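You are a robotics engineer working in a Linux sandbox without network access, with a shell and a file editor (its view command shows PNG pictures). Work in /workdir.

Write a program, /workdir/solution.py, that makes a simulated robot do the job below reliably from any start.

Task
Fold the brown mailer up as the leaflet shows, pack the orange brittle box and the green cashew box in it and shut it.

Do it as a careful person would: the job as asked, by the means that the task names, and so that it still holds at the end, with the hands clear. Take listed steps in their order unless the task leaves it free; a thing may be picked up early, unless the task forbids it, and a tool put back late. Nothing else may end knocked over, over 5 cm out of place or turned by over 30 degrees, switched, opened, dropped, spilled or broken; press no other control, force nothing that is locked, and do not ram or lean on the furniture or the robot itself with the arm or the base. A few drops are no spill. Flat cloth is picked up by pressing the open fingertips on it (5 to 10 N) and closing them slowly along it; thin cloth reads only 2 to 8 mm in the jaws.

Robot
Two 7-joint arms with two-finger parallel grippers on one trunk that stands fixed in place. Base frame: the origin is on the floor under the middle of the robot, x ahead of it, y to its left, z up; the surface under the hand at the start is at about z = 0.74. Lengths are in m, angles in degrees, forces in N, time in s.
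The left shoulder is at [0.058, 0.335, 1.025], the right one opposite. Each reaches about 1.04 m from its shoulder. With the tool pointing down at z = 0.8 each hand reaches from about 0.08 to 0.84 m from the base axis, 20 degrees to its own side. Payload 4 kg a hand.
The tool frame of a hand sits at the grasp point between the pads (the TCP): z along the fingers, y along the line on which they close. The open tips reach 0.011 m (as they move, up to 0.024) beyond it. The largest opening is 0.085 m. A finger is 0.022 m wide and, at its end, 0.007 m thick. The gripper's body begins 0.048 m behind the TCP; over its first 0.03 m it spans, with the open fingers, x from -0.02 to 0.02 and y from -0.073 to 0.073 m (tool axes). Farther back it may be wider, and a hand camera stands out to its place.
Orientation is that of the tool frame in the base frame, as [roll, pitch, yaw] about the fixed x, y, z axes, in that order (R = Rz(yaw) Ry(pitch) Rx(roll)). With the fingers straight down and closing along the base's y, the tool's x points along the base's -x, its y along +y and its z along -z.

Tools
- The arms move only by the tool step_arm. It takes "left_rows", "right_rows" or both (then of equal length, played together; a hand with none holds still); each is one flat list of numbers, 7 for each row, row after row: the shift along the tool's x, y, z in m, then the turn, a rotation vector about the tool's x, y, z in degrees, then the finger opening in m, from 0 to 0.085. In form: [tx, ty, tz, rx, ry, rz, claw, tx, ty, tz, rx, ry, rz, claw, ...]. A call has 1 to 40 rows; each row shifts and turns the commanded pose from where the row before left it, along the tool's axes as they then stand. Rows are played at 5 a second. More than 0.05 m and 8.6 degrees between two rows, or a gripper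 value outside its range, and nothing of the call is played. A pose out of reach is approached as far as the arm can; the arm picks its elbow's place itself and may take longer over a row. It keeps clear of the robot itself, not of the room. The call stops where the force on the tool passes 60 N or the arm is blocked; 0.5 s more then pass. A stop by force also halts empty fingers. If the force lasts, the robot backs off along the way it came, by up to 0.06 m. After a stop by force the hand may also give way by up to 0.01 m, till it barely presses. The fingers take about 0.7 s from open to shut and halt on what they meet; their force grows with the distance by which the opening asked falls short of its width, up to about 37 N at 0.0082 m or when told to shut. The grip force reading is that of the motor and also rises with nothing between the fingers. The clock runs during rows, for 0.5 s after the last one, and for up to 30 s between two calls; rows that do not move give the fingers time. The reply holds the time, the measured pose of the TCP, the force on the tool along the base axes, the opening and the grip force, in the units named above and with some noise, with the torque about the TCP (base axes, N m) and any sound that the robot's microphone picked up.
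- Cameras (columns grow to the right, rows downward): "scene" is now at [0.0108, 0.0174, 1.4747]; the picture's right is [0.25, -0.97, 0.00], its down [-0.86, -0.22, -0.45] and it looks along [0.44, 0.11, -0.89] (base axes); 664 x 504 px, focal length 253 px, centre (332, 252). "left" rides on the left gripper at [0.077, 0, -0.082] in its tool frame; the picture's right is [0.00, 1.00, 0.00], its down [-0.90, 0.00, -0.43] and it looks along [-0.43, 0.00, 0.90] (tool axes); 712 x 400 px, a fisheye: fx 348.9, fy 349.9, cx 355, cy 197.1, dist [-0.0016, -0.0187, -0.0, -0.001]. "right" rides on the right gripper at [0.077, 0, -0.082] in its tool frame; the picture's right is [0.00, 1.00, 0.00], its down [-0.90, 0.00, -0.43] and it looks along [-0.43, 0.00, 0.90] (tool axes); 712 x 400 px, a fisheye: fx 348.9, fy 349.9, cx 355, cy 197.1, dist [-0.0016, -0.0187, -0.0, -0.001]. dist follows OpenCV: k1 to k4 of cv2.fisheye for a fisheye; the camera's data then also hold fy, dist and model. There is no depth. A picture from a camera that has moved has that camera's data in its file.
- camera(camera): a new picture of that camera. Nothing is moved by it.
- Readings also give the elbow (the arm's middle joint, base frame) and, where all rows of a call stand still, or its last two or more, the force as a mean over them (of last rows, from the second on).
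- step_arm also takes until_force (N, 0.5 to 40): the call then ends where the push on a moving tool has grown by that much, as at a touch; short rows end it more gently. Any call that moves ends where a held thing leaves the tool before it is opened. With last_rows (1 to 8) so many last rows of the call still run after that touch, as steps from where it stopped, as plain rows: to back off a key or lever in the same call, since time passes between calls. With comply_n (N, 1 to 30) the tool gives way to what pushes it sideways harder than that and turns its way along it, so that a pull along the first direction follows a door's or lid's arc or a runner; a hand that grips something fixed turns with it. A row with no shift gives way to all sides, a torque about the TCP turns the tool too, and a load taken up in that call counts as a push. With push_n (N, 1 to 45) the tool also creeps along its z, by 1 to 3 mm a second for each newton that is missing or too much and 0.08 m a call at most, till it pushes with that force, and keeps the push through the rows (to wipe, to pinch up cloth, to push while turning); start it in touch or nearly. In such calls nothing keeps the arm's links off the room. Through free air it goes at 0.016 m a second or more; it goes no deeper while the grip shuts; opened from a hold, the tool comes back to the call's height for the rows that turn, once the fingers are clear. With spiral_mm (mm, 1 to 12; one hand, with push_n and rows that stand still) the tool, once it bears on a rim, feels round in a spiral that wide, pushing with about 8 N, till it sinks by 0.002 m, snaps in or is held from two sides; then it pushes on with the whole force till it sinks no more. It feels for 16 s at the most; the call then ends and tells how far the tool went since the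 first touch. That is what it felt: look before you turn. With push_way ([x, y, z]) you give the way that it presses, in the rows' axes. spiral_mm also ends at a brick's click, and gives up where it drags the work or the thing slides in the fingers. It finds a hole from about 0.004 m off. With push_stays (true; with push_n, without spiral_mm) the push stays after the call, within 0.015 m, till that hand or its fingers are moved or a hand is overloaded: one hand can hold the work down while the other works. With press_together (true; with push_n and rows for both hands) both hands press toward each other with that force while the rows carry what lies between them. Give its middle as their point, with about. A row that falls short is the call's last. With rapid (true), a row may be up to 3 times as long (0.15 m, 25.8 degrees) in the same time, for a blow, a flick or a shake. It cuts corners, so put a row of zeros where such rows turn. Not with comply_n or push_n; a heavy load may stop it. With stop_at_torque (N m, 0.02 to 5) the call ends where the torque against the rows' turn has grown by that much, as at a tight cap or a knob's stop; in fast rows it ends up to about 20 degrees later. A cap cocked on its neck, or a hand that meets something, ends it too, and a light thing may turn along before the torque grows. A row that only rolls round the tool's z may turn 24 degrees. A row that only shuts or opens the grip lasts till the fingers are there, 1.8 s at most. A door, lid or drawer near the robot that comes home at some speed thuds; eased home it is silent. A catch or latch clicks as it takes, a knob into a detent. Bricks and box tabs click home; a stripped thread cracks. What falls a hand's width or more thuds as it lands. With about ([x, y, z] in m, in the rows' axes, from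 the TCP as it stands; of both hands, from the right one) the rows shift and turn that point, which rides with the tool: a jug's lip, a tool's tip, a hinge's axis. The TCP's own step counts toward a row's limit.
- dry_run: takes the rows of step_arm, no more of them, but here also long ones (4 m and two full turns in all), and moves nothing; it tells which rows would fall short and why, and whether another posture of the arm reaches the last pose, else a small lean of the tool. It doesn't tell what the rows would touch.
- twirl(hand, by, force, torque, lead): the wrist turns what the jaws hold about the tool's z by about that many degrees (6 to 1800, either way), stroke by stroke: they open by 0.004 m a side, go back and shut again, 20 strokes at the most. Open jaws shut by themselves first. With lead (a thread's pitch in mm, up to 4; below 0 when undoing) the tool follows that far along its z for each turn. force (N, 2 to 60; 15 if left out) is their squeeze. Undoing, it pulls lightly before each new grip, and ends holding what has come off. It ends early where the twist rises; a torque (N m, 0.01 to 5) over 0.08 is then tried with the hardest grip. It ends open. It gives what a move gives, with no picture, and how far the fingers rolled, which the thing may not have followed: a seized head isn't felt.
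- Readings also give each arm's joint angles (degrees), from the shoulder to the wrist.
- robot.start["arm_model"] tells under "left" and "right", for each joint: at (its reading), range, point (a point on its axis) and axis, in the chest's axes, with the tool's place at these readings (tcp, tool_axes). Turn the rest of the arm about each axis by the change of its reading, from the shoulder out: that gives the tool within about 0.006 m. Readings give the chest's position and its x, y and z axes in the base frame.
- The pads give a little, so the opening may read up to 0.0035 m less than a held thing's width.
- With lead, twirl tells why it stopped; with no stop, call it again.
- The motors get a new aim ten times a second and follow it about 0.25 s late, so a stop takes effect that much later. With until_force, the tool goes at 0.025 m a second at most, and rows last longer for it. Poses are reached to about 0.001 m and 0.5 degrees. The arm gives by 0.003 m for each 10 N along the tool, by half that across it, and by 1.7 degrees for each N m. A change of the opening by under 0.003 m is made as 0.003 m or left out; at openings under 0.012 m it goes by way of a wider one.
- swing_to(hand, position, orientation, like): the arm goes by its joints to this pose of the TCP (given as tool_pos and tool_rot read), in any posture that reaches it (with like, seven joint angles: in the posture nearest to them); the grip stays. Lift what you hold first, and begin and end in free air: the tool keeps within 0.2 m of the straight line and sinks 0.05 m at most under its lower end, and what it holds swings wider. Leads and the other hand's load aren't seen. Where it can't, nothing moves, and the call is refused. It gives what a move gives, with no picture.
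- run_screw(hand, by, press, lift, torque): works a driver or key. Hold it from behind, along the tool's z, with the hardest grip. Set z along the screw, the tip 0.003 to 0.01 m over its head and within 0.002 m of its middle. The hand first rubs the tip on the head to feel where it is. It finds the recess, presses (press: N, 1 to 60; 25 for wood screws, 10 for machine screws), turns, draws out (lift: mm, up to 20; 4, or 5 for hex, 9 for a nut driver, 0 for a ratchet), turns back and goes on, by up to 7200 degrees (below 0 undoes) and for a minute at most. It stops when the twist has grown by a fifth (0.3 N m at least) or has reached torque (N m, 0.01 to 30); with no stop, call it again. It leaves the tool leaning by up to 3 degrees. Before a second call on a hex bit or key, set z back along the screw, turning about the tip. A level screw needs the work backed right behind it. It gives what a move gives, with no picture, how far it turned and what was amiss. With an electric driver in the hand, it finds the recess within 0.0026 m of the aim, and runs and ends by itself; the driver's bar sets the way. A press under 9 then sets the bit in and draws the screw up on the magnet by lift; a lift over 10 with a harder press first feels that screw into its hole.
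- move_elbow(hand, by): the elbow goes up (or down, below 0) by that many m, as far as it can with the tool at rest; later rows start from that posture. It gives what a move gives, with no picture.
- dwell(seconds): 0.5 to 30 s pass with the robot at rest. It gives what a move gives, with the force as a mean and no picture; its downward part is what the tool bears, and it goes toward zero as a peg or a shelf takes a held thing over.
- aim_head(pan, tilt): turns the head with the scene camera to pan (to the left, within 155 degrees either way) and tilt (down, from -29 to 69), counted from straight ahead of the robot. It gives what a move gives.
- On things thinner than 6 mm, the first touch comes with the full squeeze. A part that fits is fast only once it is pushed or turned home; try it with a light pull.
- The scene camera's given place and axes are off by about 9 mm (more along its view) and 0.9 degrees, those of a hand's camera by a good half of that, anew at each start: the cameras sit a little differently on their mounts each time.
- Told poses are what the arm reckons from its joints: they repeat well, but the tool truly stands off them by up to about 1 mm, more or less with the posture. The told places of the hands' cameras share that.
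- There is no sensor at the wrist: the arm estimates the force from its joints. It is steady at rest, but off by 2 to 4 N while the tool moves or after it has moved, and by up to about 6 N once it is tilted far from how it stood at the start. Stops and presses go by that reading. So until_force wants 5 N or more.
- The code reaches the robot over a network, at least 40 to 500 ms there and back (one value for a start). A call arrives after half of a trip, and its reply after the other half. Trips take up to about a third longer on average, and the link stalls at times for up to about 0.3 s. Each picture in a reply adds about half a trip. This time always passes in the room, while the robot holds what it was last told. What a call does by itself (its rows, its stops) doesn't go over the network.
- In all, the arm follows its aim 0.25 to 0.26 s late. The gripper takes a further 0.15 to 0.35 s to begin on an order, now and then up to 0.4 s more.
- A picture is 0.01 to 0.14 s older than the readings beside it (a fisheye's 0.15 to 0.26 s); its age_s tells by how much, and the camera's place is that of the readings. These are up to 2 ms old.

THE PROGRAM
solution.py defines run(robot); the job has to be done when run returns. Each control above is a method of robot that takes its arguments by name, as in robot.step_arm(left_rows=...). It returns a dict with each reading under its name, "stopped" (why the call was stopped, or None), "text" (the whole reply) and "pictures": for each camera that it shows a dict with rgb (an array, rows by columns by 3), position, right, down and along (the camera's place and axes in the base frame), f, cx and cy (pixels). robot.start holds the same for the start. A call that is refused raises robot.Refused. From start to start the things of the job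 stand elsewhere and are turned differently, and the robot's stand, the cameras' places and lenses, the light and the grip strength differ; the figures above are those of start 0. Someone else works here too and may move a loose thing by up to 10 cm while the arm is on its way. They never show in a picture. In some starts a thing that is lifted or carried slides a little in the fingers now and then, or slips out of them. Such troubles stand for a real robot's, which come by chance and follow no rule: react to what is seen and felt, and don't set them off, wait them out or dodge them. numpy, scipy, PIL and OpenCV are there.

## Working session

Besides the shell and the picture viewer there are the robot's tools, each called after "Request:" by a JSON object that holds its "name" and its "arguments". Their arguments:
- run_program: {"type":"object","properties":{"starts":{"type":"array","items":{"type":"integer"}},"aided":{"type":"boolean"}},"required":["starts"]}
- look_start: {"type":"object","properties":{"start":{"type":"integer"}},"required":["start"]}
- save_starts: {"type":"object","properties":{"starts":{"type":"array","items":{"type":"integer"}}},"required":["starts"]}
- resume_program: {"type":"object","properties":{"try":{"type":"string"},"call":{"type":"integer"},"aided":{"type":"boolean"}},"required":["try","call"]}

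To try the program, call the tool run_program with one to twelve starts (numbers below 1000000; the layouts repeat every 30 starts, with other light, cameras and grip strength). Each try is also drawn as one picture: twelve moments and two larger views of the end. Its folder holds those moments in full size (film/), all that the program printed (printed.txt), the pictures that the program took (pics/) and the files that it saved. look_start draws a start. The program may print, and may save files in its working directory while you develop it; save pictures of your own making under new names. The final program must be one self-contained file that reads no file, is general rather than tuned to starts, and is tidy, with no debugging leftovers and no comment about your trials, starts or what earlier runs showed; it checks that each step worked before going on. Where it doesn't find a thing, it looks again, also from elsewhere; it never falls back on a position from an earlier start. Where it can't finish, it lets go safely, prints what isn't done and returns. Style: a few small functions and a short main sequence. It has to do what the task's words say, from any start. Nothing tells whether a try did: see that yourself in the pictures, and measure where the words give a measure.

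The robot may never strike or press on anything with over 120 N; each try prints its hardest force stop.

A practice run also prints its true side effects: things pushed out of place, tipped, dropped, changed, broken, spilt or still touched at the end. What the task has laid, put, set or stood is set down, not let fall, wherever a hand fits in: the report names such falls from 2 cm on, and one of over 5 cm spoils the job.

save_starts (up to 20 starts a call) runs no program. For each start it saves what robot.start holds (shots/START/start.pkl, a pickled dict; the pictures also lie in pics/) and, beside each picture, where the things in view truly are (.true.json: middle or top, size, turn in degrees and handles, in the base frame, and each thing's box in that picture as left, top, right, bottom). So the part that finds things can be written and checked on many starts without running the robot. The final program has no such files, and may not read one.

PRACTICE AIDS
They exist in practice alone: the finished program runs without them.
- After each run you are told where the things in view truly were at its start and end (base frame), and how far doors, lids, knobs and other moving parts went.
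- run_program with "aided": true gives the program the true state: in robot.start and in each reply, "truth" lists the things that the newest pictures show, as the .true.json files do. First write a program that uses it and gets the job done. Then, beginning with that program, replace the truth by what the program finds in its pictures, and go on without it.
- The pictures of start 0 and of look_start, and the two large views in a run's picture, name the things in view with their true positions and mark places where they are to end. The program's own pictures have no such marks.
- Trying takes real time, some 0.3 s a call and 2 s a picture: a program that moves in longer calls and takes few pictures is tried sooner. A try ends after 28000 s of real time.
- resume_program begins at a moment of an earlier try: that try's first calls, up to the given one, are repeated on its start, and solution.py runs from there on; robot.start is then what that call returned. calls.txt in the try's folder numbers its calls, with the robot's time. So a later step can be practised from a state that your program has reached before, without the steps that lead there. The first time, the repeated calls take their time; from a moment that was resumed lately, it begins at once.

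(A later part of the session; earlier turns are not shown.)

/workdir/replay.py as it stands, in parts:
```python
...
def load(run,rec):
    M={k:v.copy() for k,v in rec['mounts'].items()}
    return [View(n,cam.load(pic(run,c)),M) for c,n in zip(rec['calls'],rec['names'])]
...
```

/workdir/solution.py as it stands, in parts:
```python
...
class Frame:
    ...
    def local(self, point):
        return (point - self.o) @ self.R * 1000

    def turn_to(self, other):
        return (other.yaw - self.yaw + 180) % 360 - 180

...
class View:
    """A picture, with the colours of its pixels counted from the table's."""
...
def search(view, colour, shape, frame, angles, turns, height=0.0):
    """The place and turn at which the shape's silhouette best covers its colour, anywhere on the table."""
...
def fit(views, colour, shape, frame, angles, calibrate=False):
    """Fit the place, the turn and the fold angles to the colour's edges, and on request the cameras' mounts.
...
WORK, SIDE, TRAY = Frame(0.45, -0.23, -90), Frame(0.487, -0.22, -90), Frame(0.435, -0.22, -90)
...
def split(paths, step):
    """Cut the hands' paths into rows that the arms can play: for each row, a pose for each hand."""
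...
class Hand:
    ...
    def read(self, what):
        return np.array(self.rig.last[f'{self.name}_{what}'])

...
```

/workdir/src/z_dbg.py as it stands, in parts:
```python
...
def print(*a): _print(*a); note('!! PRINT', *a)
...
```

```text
truly, at the end (base frame, m): brown mailer left wall top middle [0.439, -0.123, 0.804], turned to 93.3 degrees (shut 90.0, open 0.0); brown mailer right wall top middle [0.44, -0.324, 0.804], turned to 90.9 degrees (shut 90.0, open 0.0); brown mailer left outer wall middle [0.439, -0.12, 0.773], turned to 89.6 degrees (shut 90.0, open 0.0); brown mailer left lid wing middle [0.439, -0.132, 0.779], turned to 91.9 degrees (shut 90.0, open 0.0); brown mailer right outer wall middle [0.44, -0.327, 0.773], turned to 89.6 degrees (shut 90.0, open 0.0); brown mailer left inner wall middle [0.439, -0.127, 0.773], turned to 86.0 degrees (shut 90.0, open 0.0); brown mailer right lid wing middle [0.44, -0.315, 0.779], turned to 91.3 degrees (shut 90.0, open 0.0); brown mailer right inner wall middle [0.44, -0.32, 0.773], turned to 88.4 degrees (shut 90.0, open 0.0); brown mailer lid middle [0.44, -0.224, 0.802], turned to 91.0 degrees (shut 90.0, open 0.0); brown mailer front wall middle [0.378, -0.224, 0.773], turned to 89.2 degrees (shut 90.0, open 0.0); brown mailer tuck flap middle [0.381, -0.224, 0.772], turned to 88.6 degrees (shut 90.0, open 0.0); brown mailer back wall middle [0.5, -0.223, 0.773], turned to 91.2 degrees (shut 90.0, open 0.0)
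truly, parts that move: brown mailer right outer wall turns from 90 (shut) to 0 (open) degrees: 0 at the start, -3.8 to 90.6 on the way, 89.6 at the end; brown mailer right front ear turns from 90 (shut) to 0 (open) degrees: -0 at the start, -8.3 to 148.7 on the way, 89.6 at the end; brown mailer right wall top turns from 90 (shut) to 0 (open) degrees: 0 at the start, 0 to 94.3 on the way, 90.9 at the end; brown mailer front wall turns from 90 (shut) to 0 (open) degrees: 0 at the start, 0 to 138.1 on the way, 89.2 at the end; brown mailer right back ear turns from 90 (shut) to 0 (open) degrees: 0 at the start, -6.4 to 149 on the way, 89.6 at the end; brown mailer right inner wall turns from 90 (shut) to 0 (open) degrees: 0 at the start, 0 to 134.3 on the way, 88.4 at the end; brown mailer back wall turns from 90 (shut) to 0 (open) degrees: -0 at the start, -0 to 138.4 on the way, 91.2 at the end; brown mailer right lid wing turns from 90 (shut) to 0 (open) degrees: 0 at the start, 0 to 154.2 on the way, 91.3 at the end
The mailer is folded, packed and shut.

start 108: the program ran to its end; ended at 811 s after 302 calls; force stops 0; side effects: none; picture: runs/067_start108/film.png
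truly, at the start (base frame, m): brown mailer middle [0.337, -0.061, 0.741], turned -110.0 degrees; orange brittle box middle [0.301, 0.185, 0.749], turned -73.0 degrees; brown mailer inside top [0.341, -0.062, 0.743], turned -110.0 degrees; green cashew box middle [0.416, 0.272, 0.75], turned 121.0 degrees; brown mailer lid middle [0.51, -0.124, 0.741], turned to -0.0 degrees (shut 90.0, open 0.0); brown mailer tuck flap middle [0.593, -0.154, 0.741], turned to -0.0 degrees (shut 90.0, open 0.0); brown mailer right lid wing middle [0.472, -0.233, 0.741], turned to 0.0 degrees (shut 90.0, open 0.0); brown mailer back wall middle [0.424, -0.093, 0.741], turned to -0.0 degrees (shut 90.0, open 0.0); brown mailer left lid wing middle [0.551, -0.016, 0.741], turned to 0.0 degrees (shut 90.0, open 0.0); leaflet middle [0.645, 0.276, 0.873], turned -93.0 degrees; brown mailer right back ear middle [0.379, -0.212, 0.741], turned to 0.0 degrees (shut 90.0, open 0.0); brown mailer left back ear middle [0.467, 0.028, 0.741], turned to 0.0 degrees (shut 90.0, open 0.0); brown mailer right outer wall middle [0.291, -0.188, 0.741], turned to 0.0 degrees (shut 90.0, open 0.0); brown mailer right wall top middle [0.279, -0.22, 0.741], turned to 0.0 degrees (shut 90.0, open 0.0); brown mailer left outer wall middle [0.383, 0.066, 0.741], turned to 0.0 degrees (shut 90.0, open 0.0); brown mailer right inner wall middle [0.267, -0.253, 0.741], turned to 0.0 degrees (shut 90.0, open 0.0)
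truly, at the end (base frame, m): brown mailer left wall top middle [0.434, -0.125, 0.805], turned to 90.4 degrees (shut 90.0, open 0.0); brown mailer right wall top middle [0.44, -0.325, 0.804], turned to 91.0 degrees (shut 90.0, open 0.0); brown mailer left outer wall middle [0.434, -0.121, 0.773], turned to 89.6 degrees (shut 90.0, open 0.0); brown mailer right outer wall middle [0.44, -0.328, 0.773], turned to 89.6 degrees (shut 90.0, open 0.0); brown mailer left lid wing middle [0.435, -0.134, 0.779], turned to 91.7 degrees (shut 90.0, open 0.0); brown mailer right lid wing middle [0.44, -0.317, 0.779], turned to 90.2 degrees (shut 90.0, open 0.0); brown mailer left inner wall middle [0.435, -0.129, 0.773], turned to 88.9 degrees (shut 90.0, open 0.0); brown mailer right inner wall middle [0.44, -0.321, 0.773], turned to 88.4 degrees (shut 90.0, open 0.0); brown mailer lid middle [0.437, -0.225, 0.802], turned to 91.0 degrees (shut 90.0, open 0.0); brown mailer front wall middle [0.375, -0.227, 0.773], turned to 89.2 degrees (shut 90.0, open 0.0); brown mailer tuck flap middle [0.378, -0.226, 0.772], turned to 88.6 degrees (shut 90.0, open 0.0); brown mailer back wall middle [0.498, -0.223, 0.773], turned to 91.2 degrees (shut 90.0, open 0.0); leaflet middle [0.645, 0.276, 0.873], turned -93.0 degrees
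truly, parts that move: brown mailer lid turns from 90 (shut) to 0 (open) degrees: -0 at the start, -3.7 to 91 on the way, 91 at the end; brown mailer tuck flap turns from 90 (shut) to 0 (open) degrees: -0 at the start, -0 to 127.7 on the way, 88.6 at the end; brown mailer right lid wing turns from 90 (shut) to 0 (open) degrees: 0 at the start, 0 to 152.8 on the way, 90.2 at the end; brown mailer back wall turns from 90 (shut) to 0 (open) degrees: -0 at the start, -0 to 138.9 on the way, 91.2 at the end; brown mailer left lid wing turns from 90 (shut) to 0 (open) degrees: 0 at the start, -1 to 154.6 on the way, 91.7 at the end; brown mailer right back ear turns from 90 (shut) to 0 (open) degrees: 0 at the start, -7.1 to 146.3 on the way, 89.6 at the end; brown mailer left back ear turns from 90 (shut) to 0 (open) degrees: 0 at the start, -6.6 to 147.5 on the way, 89.6 at the end; brown mailer right outer wall turns from 90 (shut) to 0 (open) degrees: 0 at the start, -3.9 to 90.4 on the way, 89.6 at the end
The mailer is folded, packed and shut.

start 114: the program ran to its end; ended at 777 s after 303 calls; force stops 1, the hardest at 60 N; side effects: none; picture: runs/067_start114/film.png
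truly, at the start (base frame, m): brown mailer middle [0.528, -0.094, 0.741], turned -112.0 degrees; orange brittle box middle [0.496, 0.387, 0.749], turned -10.0 degrees; brown mailer inside top [0.532, -0.096, 0.743], turned -112.0 degrees; green cashew box middle [0.6, 0.251, 0.75], turned 49.0 degrees; brown mailer back wall middle [0.615, -0.128, 0.741], turned to -0.0 degrees (shut 90.0, open 0.0); brown mailer right outer wall middle [0.479, -0.22, 0.741], turned to 0.0 degrees (shut 90.0, open 0.0); brown mailer front wall middle [0.442, -0.06, 0.741], turned to 0.0 degrees (shut 90.0, open 0.0); brown mailer right back ear middle [0.567, -0.246, 0.741], turned to 0.0 degrees (shut 90.0, open 0.0); brown mailer right wall top middle [0.466, -0.252, 0.741], turned to 0.0 degrees (shut 90.0, open 0.0); brown mailer right front ear middle [0.396, -0.179, 0.741], turned to -0.0 degrees (shut 90.0, open 0.0); brown mailer right inner wall middle [0.454, -0.284, 0.741], turned to 0.0 degrees (shut 90.0, open 0.0); brown mailer left front ear middle [0.49, 0.058, 0.741], turned to -0.0 degrees (shut 90.0, open 0.0); brown mailer left inner wall middle [0.603, 0.096, 0.741], turned to 0.0 degrees (shut 90.0, open 0.0); brown mailer left outer wall middle [0.578, 0.031, 0.741], turned to 0.0 degrees (shut 90.0, open 0.0); brown mailer lid middle [0.7, -0.162, 0.741], turned to -0.0 degrees (shut 90.0, open 0.0); brown mailer left back ear middle [0.661, -0.009, 0.741], turned to 0.0 degrees (shut 90.0, open 0.0)
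truly, at the end (base frame, m): brown mailer right wall top middle [0.441, -0.327, 0.804], turned to 90.5 degrees (shut 90.0, open 0.0); brown mailer left wall top middle [0.436, -0.126, 0.804], turned to 92.4 degrees (shut 90.0, open 0.0); brown mailer right outer wall middle [0.441, -0.33, 0.773], turned to 89.6 degrees (shut 90.0, open 0.0); brown mailer left outer wall middle [0.436, -0.123, 0.773], turned to 89.6 degrees (shut 90.0, open 0.0); brown mailer right lid wing middle [0.441, -0.318, 0.779], turned to 91.3 degrees (shut 90.0, open 0.0); brown mailer right inner wall middle [0.441, -0.323, 0.773], turned to 88.9 degrees (shut 90.0, open 0.0); brown mailer left lid wing middle [0.437, -0.135, 0.779], turned to 91.2 degrees (shut 90.0, open 0.0); brown mailer left inner wall middle [0.436, -0.13, 0.773], turned to 86.9 degrees (shut 90.0, open 0.0); brown mailer lid middle [0.439, -0.227, 0.802], turned to 91.0 degrees (shut 90.0, open 0.0); brown mailer front wall middle [0.377, -0.228, 0.773], turned to 89.2 degrees (shut 90.0, open 0.0); brown mailer tuck flap middle [0.38, -0.228, 0.772], turned to 88.6 degrees (shut 90.0, open 0.0); brown mailer back wall middle [0.499, -0.225, 0.773], turned to 91.2 degrees (shut 90.0, open 0.0)
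truly, parts that move: brown mailer back wall turns from 90 (shut) to 0 (open) degrees: -0 at the start, -0 to 138.6 on the way, 91.2 at the end; brown mailer right outer wall turns from 90 (shut) to 0 (open) degrees: 0 at the start, -3.8 to 90.5 on the way, 89.6 at the end; brown mailer front wall turns from 90 (shut) to 0 (open) degrees: 0 at the start, 0 to 134.5 on the way, 89.2 at the end; brown mailer right back ear turns from 90 (shut) to 0 (open) degrees: 0 at the start, -6.7 to 145.9 on the way, 89.6 at the end; brown mailer right wall top turns from 90 (shut) to 0 (open) degrees: 0 at the start, -0.1 to 94.3 on the way, 90.5 at the end; brown mailer right front ear turns from 90 (shut) to 0 (open) degrees: -0 at the start, -0.7 to 150.1 on the way, 89.5 at the end; brown mailer right inner wall turns from 90 (shut) to 0 (open) degrees: 0 at the start, 0 to 131.1 on the way, 88.9 at the end; brown mailer left front ear turns from 90 (shut) to 0 (open) degrees: -0 at the start, -0.6 to 149.9 on the way, 89.5 at the end
The mailer is folded, packed and shut.

start 99: the program ran to its end; ended at 767 s after 317 calls; force stops 0; side effects: none; picture: runs/067_start99/film.png
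truly, at the start (base frame, m): brown mailer middle [0.471, -0.209, 0.741], turned -63.0 degrees; orange brittle box middle [0.427, 0.177, 0.749], turned -43.0 degrees; brown mailer inside top [0.474, -0.207, 0.743], turned -63.0 degrees; green cashew box middle [0.458, 0.299, 0.75], turned -138.0 degrees; leaflet middle [0.743, 0.243, 0.873], turned -95.0 degrees; brown mailer front wall middle [0.389, -0.251, 0.741], turned to 0.0 degrees (shut 90.0, open 0.0); brown mailer left front ear middle [0.331, -0.138, 0.741], turned to -0.0 degrees (shut 90.0, open 0.0); brown mailer left outer wall middle [0.409, -0.089, 0.741], turned to 0.0 degrees (shut 90.0, open 0.0); brown mailer left wall top middle [0.393, -0.058, 0.741], turned to 0.0 degrees (shut 90.0, open 0.0); brown mailer back wall middle [0.554, -0.166, 0.741], turned to -0.0 degrees (shut 90.0, open 0.0); brown mailer left back ear middle [0.494, -0.054, 0.741], turned to 0.0 degrees (shut 90.0, open 0.0); brown mailer left inner wall middle [0.377, -0.027, 0.741], turned to 0.0 degrees (shut 90.0, open 0.0); brown mailer right front ear middle [0.448, -0.364, 0.741], turned to -0.0 degrees (shut 90.0, open 0.0); brown mailer right outer wall middle [0.533, -0.329, 0.741], turned to 0.0 degrees (shut 90.0, open 0.0); brown mailer left lid wing middle [0.583, -0.021, 0.741], turned to 0.0 degrees (shut 90.0, open 0.0); brown mailer right back ear middle [0.611, -0.28, 0.741], turned to 0.0 degrees (shut 90.0, open 0.0)
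truly, at the end (base frame, m): brown mailer left wall top middle [0.432, -0.124, 0.804], turned to 92.0 degrees (shut 90.0, open 0.0); brown mailer right wall top middle [0.435, -0.324, 0.804], turned to 90.6 degrees (shut 90.0, open 0.0); brown mailer left outer wall middle [0.431, -0.121, 0.773], turned to 89.6 degrees (shut 90.0, open 0.0); brown mailer right outer wall middle [0.435, -0.328, 0.773], turned to 89.6 degrees (shut 90.0, open 0.0); brown mailer left lid wing middle [0.432, -0.133, 0.779], turned to 92.2 degrees (shut 90.0, open 0.0); brown mailer left inner wall middle [0.432, -0.128, 0.773], turned to 87.3 degrees (shut 90.0, open 0.0); brown mailer right lid wing middle [0.435, -0.316, 0.779], turned to 91.8 degrees (shut 90.0, open 0.0); brown mailer right inner wall middle [0.435, -0.321, 0.773], turned to 88.7 degrees (shut 90.0, open 0.0); brown mailer lid middle [0.434, -0.224, 0.802], turned to 91.0 degrees (shut 90.0, open 0.0); brown mailer front wall middle [0.371, -0.225, 0.773], turned to 89.2 degrees (shut 90.0, open 0.0); brown mailer tuck flap middle [0.374, -0.225, 0.772], turned to 88.6 degrees (shut 90.0, open 0.0); brown mailer back wall middle [0.494, -0.223, 0.773], turned to 91.2 degrees (shut 90.0, open 0.0); leaflet middle [0.743, 0.243, 0.873], turned -95.0 degrees
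truly, parts that move: brown mailer front wall turns from 90 (shut) to 0 (open) degrees: 0 at the start, 0 to 135.7 on the way, 89.2 at the end; brown mailer left front ear turns from 90 (shut) to 0 (open) degrees: -0 at the start, -2.5 to 149.7 on the way, 89.5 at the end; brown mailer left outer wall turns from 90 (shut) to 0 (open) degrees: 0 at the start, -0.1 to 90.4 on the way, 89.6 at the end; brown mailer left wall top turns from 90 (shut) to 0 (open) degrees: 0 at the start, 0 to 98 on the way, 92 at the end; brown mailer back wall turns from 90 (shut) to 0 (open) degrees: -0 at the start, -0 to 138.2 on the way, 91.2 at the end; brown mailer left back ear turns from 90 (shut) to 0 (open) degrees: 0 at the start, -5.5 to 145.9 on the way, 89.6 at the end; brown mailer left inner wall turns from 90 (shut) to 0 (open) degrees: 0 at the start, -0.1 to 102.7 on the way, 87.3 at the end; brown mailer right front ear turns from 90 (shut) to 0 (open) degrees: -0 at the start, -2.2 to 153.1 on the way, 89.6 at the end
The mailer is folded, packed and shut.

start 100: the program ran to its end; ended at 739 s after 313 calls; force stops 1, the hardest at 60 N; side effects: none; picture: runs/067_start100/film.png
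truly, at the start (base frame, m): brown mailer middle [0.36, -0.123, 0.741], turned -82.0 degrees; orange brittle box middle [0.321, 0.172, 0.749], turned -175.0 degrees; brown mailer inside top [0.364, -0.122, 0.743], turned -82.0 degrees; green cashew box middle [0.379, 0.268, 0.75], turned 132.0 degrees; leaflet middle [0.628, 0.253, 0.873], turned -100.0 degrees; brown mailer back wall middle [0.453, -0.109, 0.741], turned to -0.0 degrees (shut 90.0, open 0.0); brown mailer right back ear middle [0.469, -0.236, 0.741], turned to 0.0 degrees (shut 90.0, open 0.0); brown mailer left lid wing middle [0.528, 0.018, 0.741], turned to -0.0 degrees (shut 90.0, open 0.0); brown mailer right outer wall middle [0.379, -0.256, 0.741], turned to 0.0 degrees (shut 90.0, open 0.0); brown mailer lid middle [0.543, -0.097, 0.741], turned to -0.0 degrees (shut 90.0, open 0.0); brown mailer left back ear middle [0.433, 0.016, 0.741], turned to 0.0 degrees (shut 90.0, open 0.0); brown mailer right lid wing middle [0.56, -0.211, 0.741], turned to 0.0 degrees (shut 90.0, open 0.0); brown mailer left inner wall middle [0.332, 0.08, 0.741], turned to 0.0 degrees (shut 90.0, open 0.0); brown mailer right wall top middle [0.384, -0.291, 0.742], turned to 0.0 degrees (shut 90.0, open 0.0); brown mailer front wall middle [0.268, -0.136, 0.742], turned to 0.0 degrees (shut 90.0, open 0.0); brown mailer left wall top middle [0.336, 0.046, 0.741], turned to 0.0 degrees (shut 90.0, open 0.0)
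truly, at the end (base frame, m): brown mailer right wall top middle [0.431, -0.326, 0.804], turned to 90.8 degrees (shut 90.0, open 0.0); brown mailer left wall top middle [0.431, -0.125, 0.805], turned to 89.7 degrees (shut 90.0, open 0.0); brown mailer right outer wall middle [0.431, -0.329, 0.773], turned to 89.6 degrees (shut 90.0, open 0.0); brown mailer left outer wall middle [0.431, -0.122, 0.773], turned to 89.6 degrees (shut 90.0, open 0.0); brown mailer right lid wing middle [0.431, -0.317, 0.779], turned to 90.9 degrees (shut 90.0, open 0.0); brown mailer left lid wing middle [0.431, -0.134, 0.779], turned to 91.1 degrees (shut 90.0, open 0.0); brown mailer right inner wall middle [0.431, -0.322, 0.773], turned to 88.5 degrees (shut 90.0, open 0.0); brown mailer left inner wall middle [0.431, -0.129, 0.774], turned to 89.6 degrees (shut 90.0, open 0.0); brown mailer lid middle [0.431, -0.226, 0.802], turned to 91.1 degrees (shut 90.0, open 0.0); brown mailer front wall middle [0.369, -0.226, 0.773], turned to 89.2 degrees (shut 90.0, open 0.0); brown mailer tuck flap middle [0.372, -0.226, 0.772], turned to 88.5 degrees (shut 90.0, open 0.0); brown mailer back wall middle [0.492, -0.225, 0.773], turned to 91.1 degrees (shut 90.0, open 0.0); leaflet middle [0.628, 0.253, 0.873], turned -100.0 degrees
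truly, parts that move: brown mailer back wall turns from 90 (shut) to 0 (open) degrees: -0 at the start, -0 to 139.9 on the way, 91.1 at the end; brown mailer right back ear turns from 90 (shut) to 0 (open) degrees: 0 at the start, -10 to 146.2 on the way, 89.6 at the end; brown mailer left lid wing turns from 90 (shut) to 0 (open) degrees: -0 at the start, -0.2 to 153.1 on the way, 91.1 at the end; brown mailer right outer wall turns from 90 (shut) to 0 (open) degrees: 0 at the start, -3.2 to 90.5 on the way, 89.6 at the end; brown mailer lid turns from 90 (shut) to 0 (open) degrees: -0 at the start, -6.2 to 91.1 on the way, 91.1 at the end; brown mailer left back ear turns from 90 (shut) to 0 (open) degrees: 0 at the start, -8.2 to 145.7 on the way, 89.6 at the end; brown mailer right lid wing turns from 90 (shut) to 0 (open) degrees: 0 at the start, 0 to 154 on the way, 90.9 at the end; brown mailer left inner wall turns from 90 (shut) to 0 (open) degrees: 0 at the start, 0 to 134 on the way, 89.6 at the end
The mailer is folded, packed and shut.
```

View /workdir/runs/067_start113/film.png

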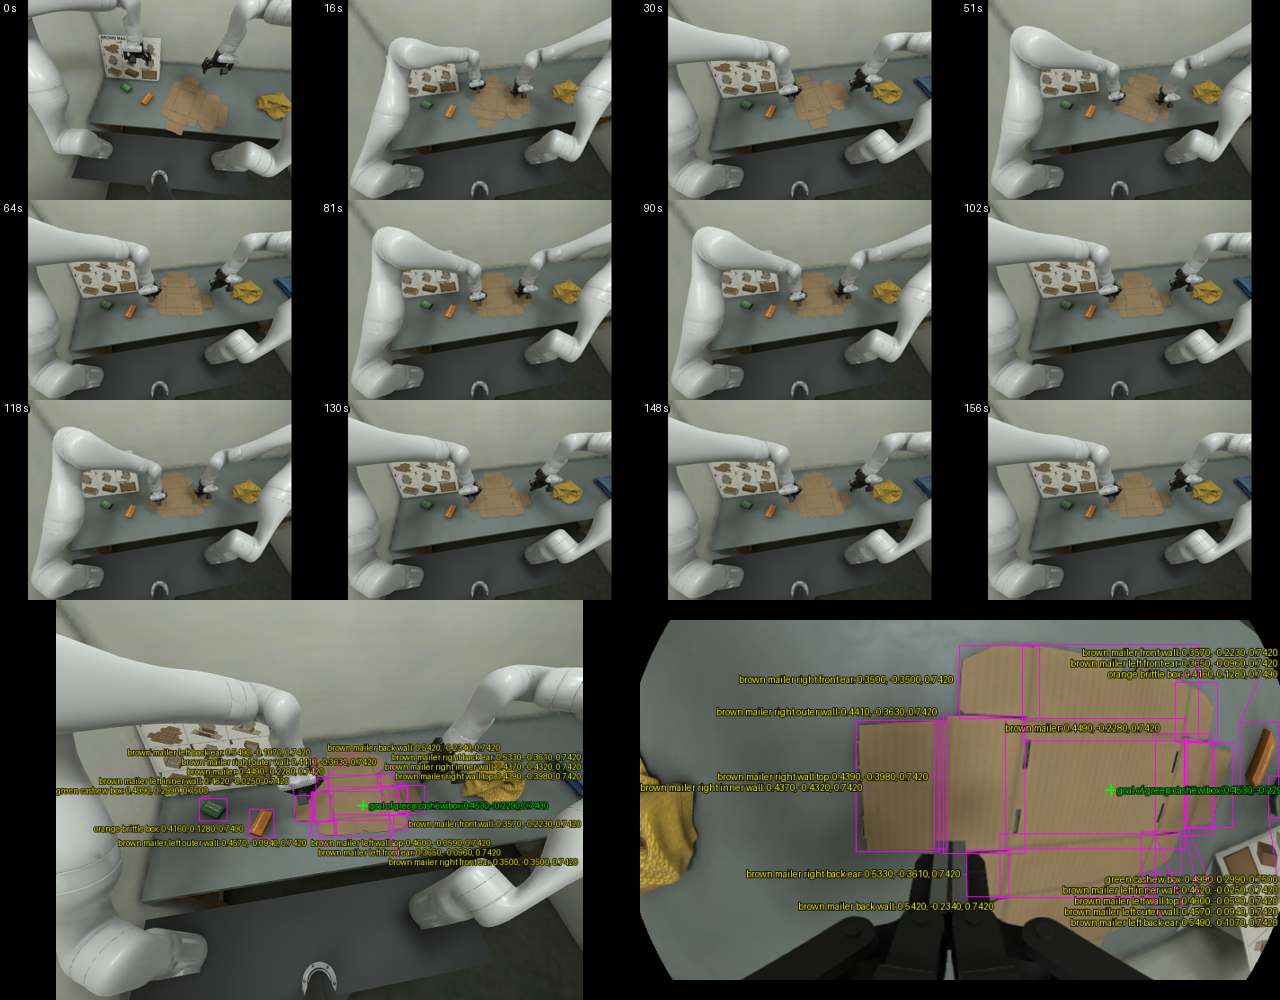

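```bash
cd /workdir && cp solution.py keep/solution_067.py; ls runs/067_start113 runs/067_start113/pics | head -80; cut -c1-170 runs/067_start113/calls.txt | head -100; cat ev1.py
```

```text
runs/067_start113:
calls.txt
film
film.png
pics
printed.txt
solution.py

runs/067_start113/pics:
000_left.json
000_left.png
000_right.json
000_right.png
000_scene.json
000_scene.png
007_scene.json
007_scene.png
008_left.json
008_left.png
009_right.json
009_right.png
014_scene.json
014_scene.png
015_left.json
015_left.png
016_right.json
016_right.png
021_scene.json
021_scene.png
022_left.json
022_left.png
023_right.json
023_right.png
028_scene.json
028_scene.png
029_left.json
029_left.png
030_right.json
030_right.png
035_scene.json
035_scene.png
036_left.json
036_left.png
037_right.json
037_right.png
042_scene.json
042_scene.png
043_left.json
043_left.png
044_right.json
044_right.png
049_scene.json
049_scene.png
050_left.json
050_left.png
051_right.json
051_right.png
056_scene.json
056_scene.png
057_left.json
057_left.png
058_right.json
058_right.png
063_scene.json
063_scene.png
064_left.json
064_left.png
065_right.json
065_right.png
070_scene.json
070_scene.png
071_left.json
071_left.png
072_right.json
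072_right.png
077_scene.json
077_scene.png
078_left.json
078_left.png
079_right.json
1 1.5 s step_arm
2 3.4 s swing_to
3 4.7 s swing_to
4 6.1 s aim_head
5 8.5 s step_arm
6 8.8 s camera
7 9.3 s camera
8 9.7 s camera
9 13.2 s step_arm
10 16.4 s step_arm
11 18.6 s step_arm
12 18.9 s camera
13 19.3 s camera
14 19.8 s camera
15 23.3 s step_arm
16 28.0 s step_arm
17 30.1 s step_arm
18 30.4 s camera
19 30.9 s camera
20 31.3 s camera
21 34.8 s step_arm
22 39.4 s step_arm
23 41.8 s step_arm
24 42.0 s camera
25 42.5 s camera
26 42.9 s camera
27 46.8 s step_arm
28 51.3 s step_arm
29 53.1 s step_arm
30 53.4 s camera
31 53.9 s camera
32 54.3 s camera
33 57.9 s step_arm
34 61.9 s step_arm
35 63.7 s step_arm
36 64.0 s camera
37 64.4 s camera
38 64.9 s camera
39 68.5 s step_arm
40 71.7 s step_arm
41 73.4 s step_arm
42 73.7 s camera
43 74.1 s camera
44 74.5 s camera
45 77.9 s step_arm
46 81.0 s step_arm
47 82.8 s step_arm
48 83.1 s camera
49 83.5 s camera
50 84.0 s camera
51 87.2 s step_arm
52 90.4 s step_arm
53 92.2 s step_arm
54 92.4 s camera
55 92.9 s camera
56 93.3 s camera
57 96.4 s step_arm
58 99.6 s step_arm
59 101.4 s step_arm
60 101.7 s camera
61 102.1 s camera
62 102.6 s camera
63 105.7 s step_arm
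64 108.9 s step_arm
65 110.8 s step_arm
66 111.0 s camera
67 111.5 s camera
68 111.9 s camera
69 115.2 s step_arm
70 118.3 s step_arm
71 120.1 s step_arm
72 120.4 s camera
73 120.9 s camera
74 121.3 s camera
75 124.6 s step_arm
76 127.8 s step_arm
77 129.5 s step_arm
78 129.8 s camera
79 130.2 s camera
80 130.7 s camera
81 133.8 s step_arm
82 137.0 s step_arm
83 138.8 s step_arm
84 139.0 s camera
85 139.5 s camera
86 139.9 s camera
87 143.1 s step_arm
88 146.2 s step_arm
89 148.0 s step_arm
90 148.3 s camera
91 148.7 s camera
92 149.1 s camera
93 152.4 s step_arm
94 154.5 s step_arm
95 156.1 s step_arm
"""ev1.py RUN CALL [guess]: recalibrate and draw the look that begins at CALL."""
import sys
args=sys.argv[1:]
exec(open('replay.py').read().split("if __name__")[0])
run=glob.glob(f'runs/{args[0]}*')[0]; R=[r for r in pickle.load(open(run+'/fits.pkl','rb')) if r['colour']=='brown']
c=[r for r in R if len(r['calls'])==5][0]; V=load(run,c); [V[0].mounts.update({k:np.zeros(8)}) for k in c['mounts']]
print(fit(V,'brown',mailer_shape,Frame(*c['frame']),{},True)[0]); M=V[0].mounts; print(M)
ims=[]
for rec in [r for r in R if r['calls'][0]==int(args[1])]:
    V=load(run,dict(rec,mounts=M)); sh,f,a=fit(V,'brown',mailer_shape,Frame(*rec['frame']),rec['angles']); print(sh,{k:round(v) for k,v in a.items()})
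    im=draw(V,'brown',mailer_shape,f,a); p=V[0].project(f.point([0,30,80])).astype(int)
    crop=im[max(p[1]-66,0):p[1]+67,p[0]-66:p[0]+67]; ims.append(np.hstack([cv2.resize(crop,(400,400),interpolation=cv2.INTER_NEAREST),im[:,712:]]))
cv2.imwrite('m.png',np.vstack(ims[:2]))
```

```bash
cd /workdir && cat replay.py | head -40; cat > rl.py <<'E'
import sys,glob,json,numpy as np,cv2
exec(open('solution.py').read())
run=glob.glob(f'runs/{sys.argv[1]}*')[0]
def pic(p):
    d=json.load(open(p[:-4]+'.json')); d['rgb']=cv2.imread(p)[...,::-1].copy(); return d
M={n:np.zeros(8) for n in ('scene','left','right')}
sc=sorted(glob.glob(run+'/pics/*_scene.png'))[1:]
for p in sc[:int(sys.argv[2])]:
    n=int(p.split('/')[-1][:3])
    try: V=[View(c,pic(f'{run}/pics/{n+i:03d}_{c}.png'),M) for i,c in enumerate(('scene','left','right'))]
    except Exception as e: print(n,e); continue
    f=search(V[0],'brown',mailer_shape,WORK,{},range(0,360,5))
    s,f,_=fit(V,'brown',mailer_shape,f,{},True)
    print(n,round(s,2),f.o[:2].round(4),round((f.yaw+180)%360-180,2),'dist',np.linalg.norm(f.local(WORK.o)).round(1),'turn',round(f.turn_to(WORK),2))
E
python3 rl.py 067_start113 16
```

```text
"""replay.py RUN [index ...]: redo recorded fits offline; with indices, draw them."""
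import sys,glob,pickle,cam
S={}; exec(''.join(open(f).read() for f in sorted(glob.glob('src/[a-y]_*.py'))),S); globals().update({k:v for k,v in S.items() if not k.startswith('__')})
def pic(run,call):
    calls=[int(l.split()[0]) for l in open(run+'/calls.txt') if l.split()[-1]=='camera']
    pics=sorted(glob.glob(run+'/pics/*.png'),key=lambda p:int(p.split('/')[-1].split('_')[0]))
    return pics[calls.index(call)-len(calls)]
def load(run,rec):
    M={k:v.copy() for k,v in rec['mounts'].items()}
    return [View(n,cam.load(pic(run,c)),M) for c,n in zip(rec['calls'],rec['names'])]
def draw(views,colour,shape,frame,angles):
    ims=[]
    for v in views:
        im=v.data['rgb'][:,:,::-1].copy(); im[v.clear==0]=im[v.clear==0]//2+np.uint8([60,0,0])
        n,p,nr=v.outline(shape(frame,angles)); o=v.edges(colour,p,nr,3)
        for q,x in zip(p,o): cv2.circle(im,tuple(np.round(q).astype(int)),1,(0,255,0) if abs(x)<2 else (0,0,255),-1)
        ims.append(cv2.copyMakeBorder(im[:400],0,0,0,712-im.shape[1],0))
    ims+=[ims[0]*0]*(-len(ims)%3)
    return np.vstack([np.hstack(ims[i:i+3]) for i in range(0,len(ims),3)])
if __name__=='__main__':
    run=glob.glob(f'runs/{sys.argv[1]}*')[0]; R=pickle.load(open(run+'/fits.pkl','rb')); ims=[]
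    for i,rec in enumerate(R):
        if sys.argv[2:] and str(i) not in sys.argv[2:]: continue
        V=load(run,rec); shape=mailer_shape if rec['colour']=='brown' else carton_shape(rec['colour'])
        sh,f,a=fit(V,rec['colour'],shape,Frame(*rec['frame']),rec['angles'],not rec['angles'] and rec['colour']=='brown')
        t=rec['true']
        print(i,rec['calls'],f'{sh:.2f}',t and ((f.o[:2]-t[:2])*1000).round(1),t and round((f.yaw-t[2]+90)%180-90,1),' '.join(f"{k}={v:.0f}/{rec['now'].get(k,-99):.0f}" for k,v in a.items()))
        if sys.argv[2:]: ims.append(draw(V,rec['colour'],shape,f,a))
    if ims: cv2.imwrite('m.png',np.vstack(ims))
7 0.95 [ 0.4311 -0.1366] 161.89 dist 95.3 turn 108.11
14 0.97 [ 0.4944 -0.163 ] 162.47 dist 80.4 turn 107.53
21 0.96 [ 0.4912 -0.1678] -174.61 dist 74.6 turn 84.61
28 0.93 [ 0.4751 -0.164 ] -153.99 dist 70.7 turn 63.99
35 0.93 [ 0.4507 -0.215 ] -123.14 dist 15.0 turn 33.14
42 0.96 [ 0.4637 -0.235 ] -100.92 dist 14.5 turn 10.92
49 0.95 [ 0.4618 -0.2319] -95.02 dist 12.0 turn 5.02
56 0.96 [ 0.4616 -0.2315] -94.77 dist 11.7 turn 4.77
63 0.96 [ 0.4609 -0.231 ] -94.57 dist 10.9 turn 4.57
70 0.96 [ 0.4607 -0.2306] -94.29 dist 10.7 turn 4.29
77 0.96 [ 0.4599 -0.2303] -94.09 dist 9.9 turn 4.09
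84 0.96 [ 0.4597 -0.2299] -93.87 dist 9.7 turn 3.87
91 0.96 [ 0.4595 -0.23  ] -93.69 dist 9.5 turn 3.69
98 0.97 [ 0.4593 -0.23  ] -93.6 dist 9.3 turn 3.6
105 0.96 [ 0.4589 -0.2299] -93.5 dist 8.9 turn 3.5
```

```bash
cd /workdir && for s in 96 112 92 99 114 94; do echo == $s; python3 rl.py 067_start$s $([ $s = 96 -o $s = 112 ] && echo 11 || echo 4) & wait; done
```

```text
== 96
7 0.96 [ 0.5036 -0.1196] 113.52 dist 122.8 turn 156.48
15 0.95 [ 0.5408 -0.1941] 113.04 dist 97.6 turn 156.96
23 0.97 [ 0.513 -0.177] 144.82 dist 82.3 turn 125.18
31 0.98 [ 0.5108 -0.1704] 164.96 dist 85.1 turn 105.04
39 0.96 [ 0.5013 -0.161 ] -176.16 dist 86.0 turn 86.16
46 0.93 [ 0.4809 -0.1554] -156.36 dist 80.8 turn 66.36
54 0.93 [ 0.4469 -0.2052] -125.91 dist 25.0 turn 35.91
62 0.96 [ 0.4443 -0.2279] -101.89 dist 6.1 turn 11.89
69 0.96 [ 0.4523 -0.2309] -93.79 dist 2.4 turn 3.79
76 0.97 [ 0.4522 -0.2302] -91.73 dist 2.2 turn 1.73
80 0.97 [ 0.4522 -0.2301] -91.73 dist 2.2 turn 1.73
== 112
7 0.93 [ 0.5112 -0.1573] 18.46 dist 95.1 turn -108.46
16 0.95 [ 0.512  -0.2679] 19.24 dist 72.6 turn -109.24
23 0.95 [ 0.4867 -0.2957] -2.88 dist 75.2 turn -87.12
30 0.94 [ 0.4523 -0.2885] -23.78 dist 58.6 turn -66.22
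37 0.94 [ 0.4226 -0.2677] -54.23 dist 46.6 turn -35.77
44 0.96 [ 0.4142 -0.2394] -78.63 dist 37.0 turn -11.37
51 0.96 [ 0.4333 -0.2319] -83.31 dist 16.9 turn -6.69
58 0.95 [ 0.4408 -0.2308] -85.94 dist 9.2 turn -4.06
65 0.95 [ 0.442  -0.2304] -86.54 dist 8.1 turn -3.46
72 0.95 [ 0.4429 -0.2302] -86.81 dist 7.1 turn -3.19
79 0.95 [ 0.4437 -0.2297] -87.21 dist 6.3 turn -2.79
== 92
7 0.92 [ 0.4819 -0.1281] -84.84 dist 106.7 turn -5.16
15 0.96 [ 0.4576 -0.2222] -88.04 dist 10.9 turn -1.96
22 0.97 [ 0.4517 -0.229 ] -89.57 dist 2.0 turn -0.43
26 0.96 [ 0.4517 -0.229 ] -89.57 dist 2.0 turn -0.43
== 99
7 0.91 [ 0.4705 -0.2109] -62.53 dist 28.0 turn -27.47
14 0.96 [ 0.4664 -0.2298] -81.26 dist 16.4 turn -8.74
21 0.96 [ 0.4585 -0.2314] -85.96 dist 8.6 turn -4.04
28 0.96 [ 0.456  -0.2309] -87.47 dist 6.0 turn -2.53
== 114
7 0.94 [ 0.5299 -0.0922] -111.44 dist 159.3 turn 21.44
14 0.96 [ 0.4614 -0.2153] -93.89 dist 18.6 turn 3.89
21 0.95 [ 0.454 -0.227] -90.98 dist 5.0 turn 0.98
25 0.95 [ 0.4539 -0.2271] -90.98 dist 4.9 turn 0.98
== 94
7 0.9 [ 0.483  -0.1391] -68.09 dist 96.7 turn -21.91
14 0.94 [ 0.4632 -0.2228] -84.21 dist 15.0 turn -5.79
21 0.96 [ 0.4544 -0.2294] -88.18 dist 4.4 turn -1.82
25 0.95 [ 0.4543 -0.2293] -88.18 dist 4.3 turn -1.82
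```

```bash
cd /workdir && cat > seg.py <<'E'
import sys,glob
for a in sys.argv[1:]:
    run=glob.glob(f'runs/{a}')[0]
    L=[l.split() for l in open(run+'/calls.txt')]
    segs=[];cur=[];t=0
    for l in L:
        n,tt,name=int(l[0]),float(l[1]),l[3]
        if name=='camera':
            if cur: segs.append(cur); cur=[]
        else: cur.append((n,name,tt-t,l[4:]))
        t=tt
    print('==',a)
    for s in segs:
        print(s[0][0],' '.join({'step_arm':'','dwell':'D','move_elbow':'E'}.get(x[1],x[1])+f'{x[2]:.1f}'+''.join(x[3]) for x in s))
E
python3 seg.py 067_start114 067_start100 067_start94 | cut -c1-150
```

```text
== 067_start114
1 1.2 swing_to3.5 swing_to2.4 aim_head1.4 2.3
9 3.8 5.6 1.7
15 3.9 3.9 1.7
21 2.7
25 6.0
28 6.9
32 2.4 1.1 7.0 2.7 2.2 2.3 2.5 3.7 3.6 2.5 1.1 7.1
47 3.1 1.1 6.7 8.7 3.3 D10.7 1.5 2.9 6.3
59 2.9 1.1 2.6 2.7 2.1 2.3 2.5 2.3 2.9 2.5 1.0 2.4
74 3.3 1.1 2.5 8.7 2.9 D10.7 1.6 2.7
85 3.2 1.1 2.3 4.7 D10.7 1.5 0.9 2.1 4.8 D10.7 1.5 1.7 2.5
101 3.2 1.1 2.3 4.9 D10.7 1.6 1.0 2.9 4.7 D10.7 1.5 1.1 2.3
117 E2.4 2.4 3.3 1.9
124 2.9 1.1 1.9 2.5 2.7 2.4 4.8 2.5
135 4.5 2.1 23.9 0.9 1.5 0.9 1.9 4.1 3.7 3.1 2.1 2.7 1.7 2.3 1.1 0.9 3.3
155 9.4 3.0 1.5 2.9 7.7
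163 3.0 1.1 1.9 2.5 2.7 2.3 5.5 2.6
174 E2.7 1.7 1.9 1.0 E1.3 1.0 E1.0 1.0 E1.0 1.7 4.2 3.6 2.8 2.3 1.6 2.3 1.7 2.8 1.7 2.1
198 5.7
200 1.4 2.8 2.2 5.5
205 3.5 2.4 2.1 2.5 2.4
211 3.0
215 E1.8
217 3.8
219 1.3 2.8 2.0 3.3
224 3.5 2.4 2.1 2.2
229 3.2
233 8.2 1.9 2.9 5.7 D10.8 1.5 2.6 3.2 7.7
245 10.1 3.2 0.9 1.7 1.5 1.5 1.7 6.0 D10.7 1.8 0.9 3.0 8.7
261 9.5 3.1 0.9 1.7 E1.4 1.5 E1.0 1.5 E1.3 1.8 6.0 D10.7 1.7 0.9 2.9 7.9
280 9.5 1.3 8.3 3.3 2.6 0.9 2.1 1.0 2.8 1.9 2.1 1.7 7.8
296 9.4 1.7 D10.7 2.1 7.7
== 067_start100
1 1.2 swing_to2.3 swing_to2.0 aim_head1.4 2.3
9 3.4 4.4 1.8
15 2.9 3.0 1.6
21 2.4
25 5.8
28 6.7
32 2.2 1.0 7.0 2.6 2.0 2.2 2.0 3.5 4.0 2.4 1.0 6.9
47 3.0 1.0 6.4 8.6 3.2 D10.6 2.1 2.8 6.2
59 2.6 1.0 2.0 2.6 1.9 2.2 2.4 2.2 2.6 2.4 1.0 2.3
74 2.9 1.0 2.5 8.6 2.6 D10.6 1.4 2.4
85 3.1 1.0 2.3 4.6 D10.6 1.4 0.8 2.1 4.7 D10.6 1.3 0.8 2.4
101 3.1 0.9 2.2 4.7 D10.6 1.4 0.8 2.0 4.6 D10.6 2.1 0.8 3.0
117 3.3 3.1 1.8
123 E1.6 2.2 1.0 1.8 2.4 2.6 2.2 4.6 2.4
135 4.2 1.8 8.0 1.6 0.9 1.0 2.3 4.1 3.6 3.0 2.8 2.6 1.6 2.1 1.1 1.0 3.2
155 9.1 2.9 1.4 3.0 7.6
163 2.7 0.9 2.6 2.4 2.6 2.2 1.3 4.1 2.6
175 E2.5 2.0 1.0 1.6 2.4 2.6 2.1 5.4 3.2
187 E2.5 1.6 1.8 0.8 E1.3 0.8 E0.9 1.1 E0.9 1.5 4.0 3.6 2.6 2.0 2.6 1.6 1.9 1.6 2.0
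210 3.3
212 1.9 2.6 1.4 1.9
217 3.1 2.3 2.1 2.5 1.6
223 2.7
228 4.9
230 1.2 2.7 1.8 4.6
235 3.4 2.3 2.4 2.1
240 3.0
244 E1.7 7.6 1.8 2.9 5.6 D10.7 1.6 2.7 3.1 7.6
257 9.2 3.0 0.8 1.6 1.3 2.3 2.3 5.8 D10.6 1.8 0.8 3.5 7.8
273 9.4 3.2 0.8 1.6 E1.2 2.1 E1.2 1.4 E1.2 2.3 5.8 D10.6 1.6 0.8 2.8 7.8
292 9.5 1.2 8.3 3.2 2.2 1.9 2.7 1.8 1.5 1.6 7.7
306 9.2 1.6 D10.6 1.9 7.7
== 067_start94
1 1.5 swing_to1.9 swing_to1.5 aim_head1.4 2.3
9 3.8 4.6 1.7
15 3.2 3.1 1.7
21 2.7
25 6.0
28 6.8
32 2.5 1.1 7.1 2.6 2.1 2.5 2.4 3.7 3.4 2.5 1.1 7.0
47 3.2 1.1 6.5 8.7 3.2 D10.7 1.5 3.0 6.3
59 2.8 1.1 2.6 2.7 2.1 2.2 2.5 2.3 3.4 2.5 1.9 2.3
74 3.2 1.0 3.1 8.6 2.8 D10.6 1.7 3.2
85 3.1 1.2 2.3 4.7 D10.7 1.5 0.9 2.2 4.7 D10.7 1.5 0.9 2.6
101 3.2 1.0 2.3 5.5 D10.6 1.5 0.9 2.1 4.7 D10.7 1.5 0.9 2.2
117 3.4 3.1 1.9
123 2.9 1.1 1.9 2.4 2.7 2.3 4.7 2.5
134 4.5 1.9 9.0 0.9 0.9 1.0 1.8 4.2 3.6 3.2 2.0 2.9 1.7 2.3 1.2 0.8 3.3
154 9.2 3.1 1.4 3.1 7.7
162 3.0 1.1 1.9 2.4 2.7 2.3 4.8 2.5
173 E2.9 1.6 2.4 1.0 E1.2 1.7 E1.3 1.1 E1.0 2.5 4.1 3.7 2.7 2.8 1.1 2.7 1.7 2.1 1.7 2.2
197 3.0
199 1.2 2.8 1.5 2.4
204 3.2 2.4 1.7 2.5 1.7
210 2.9
215 5.6
217 1.2 2.8 2.0 5.3
222 3.5 3.1 1.8 2.4
227 2.9
231 8.3 1.8 3.1 5.7 D10.7 1.5 2.6 3.3 7.6
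243 E2.7 8.7 3.1 0.8 1.7 1.5 1.5 1.7 5.9 D10.7 1.6 0.9 3.1 7.9
260 9.6 3.3 0.9 1.7 E1.3 1.5 E1.0 1.5 E1.2 1.7 5.9 D10.7 1.8 1.0 3.3 7.9
279 9.5 1.3 8.3 3.3 2.2 2.1 2.8 1.9 2.1 1.8 7.7
293 9.4 1.7 D10.7 2.0 7.7
```

```bash
cd /workdir && cat > solution.py <<'E'
def run(robot):
    print(robot.start['text'])
    for c in ('scene', 'left', 'right'):
        robot.camera(camera=c)
E
```

```text
(no output)
```

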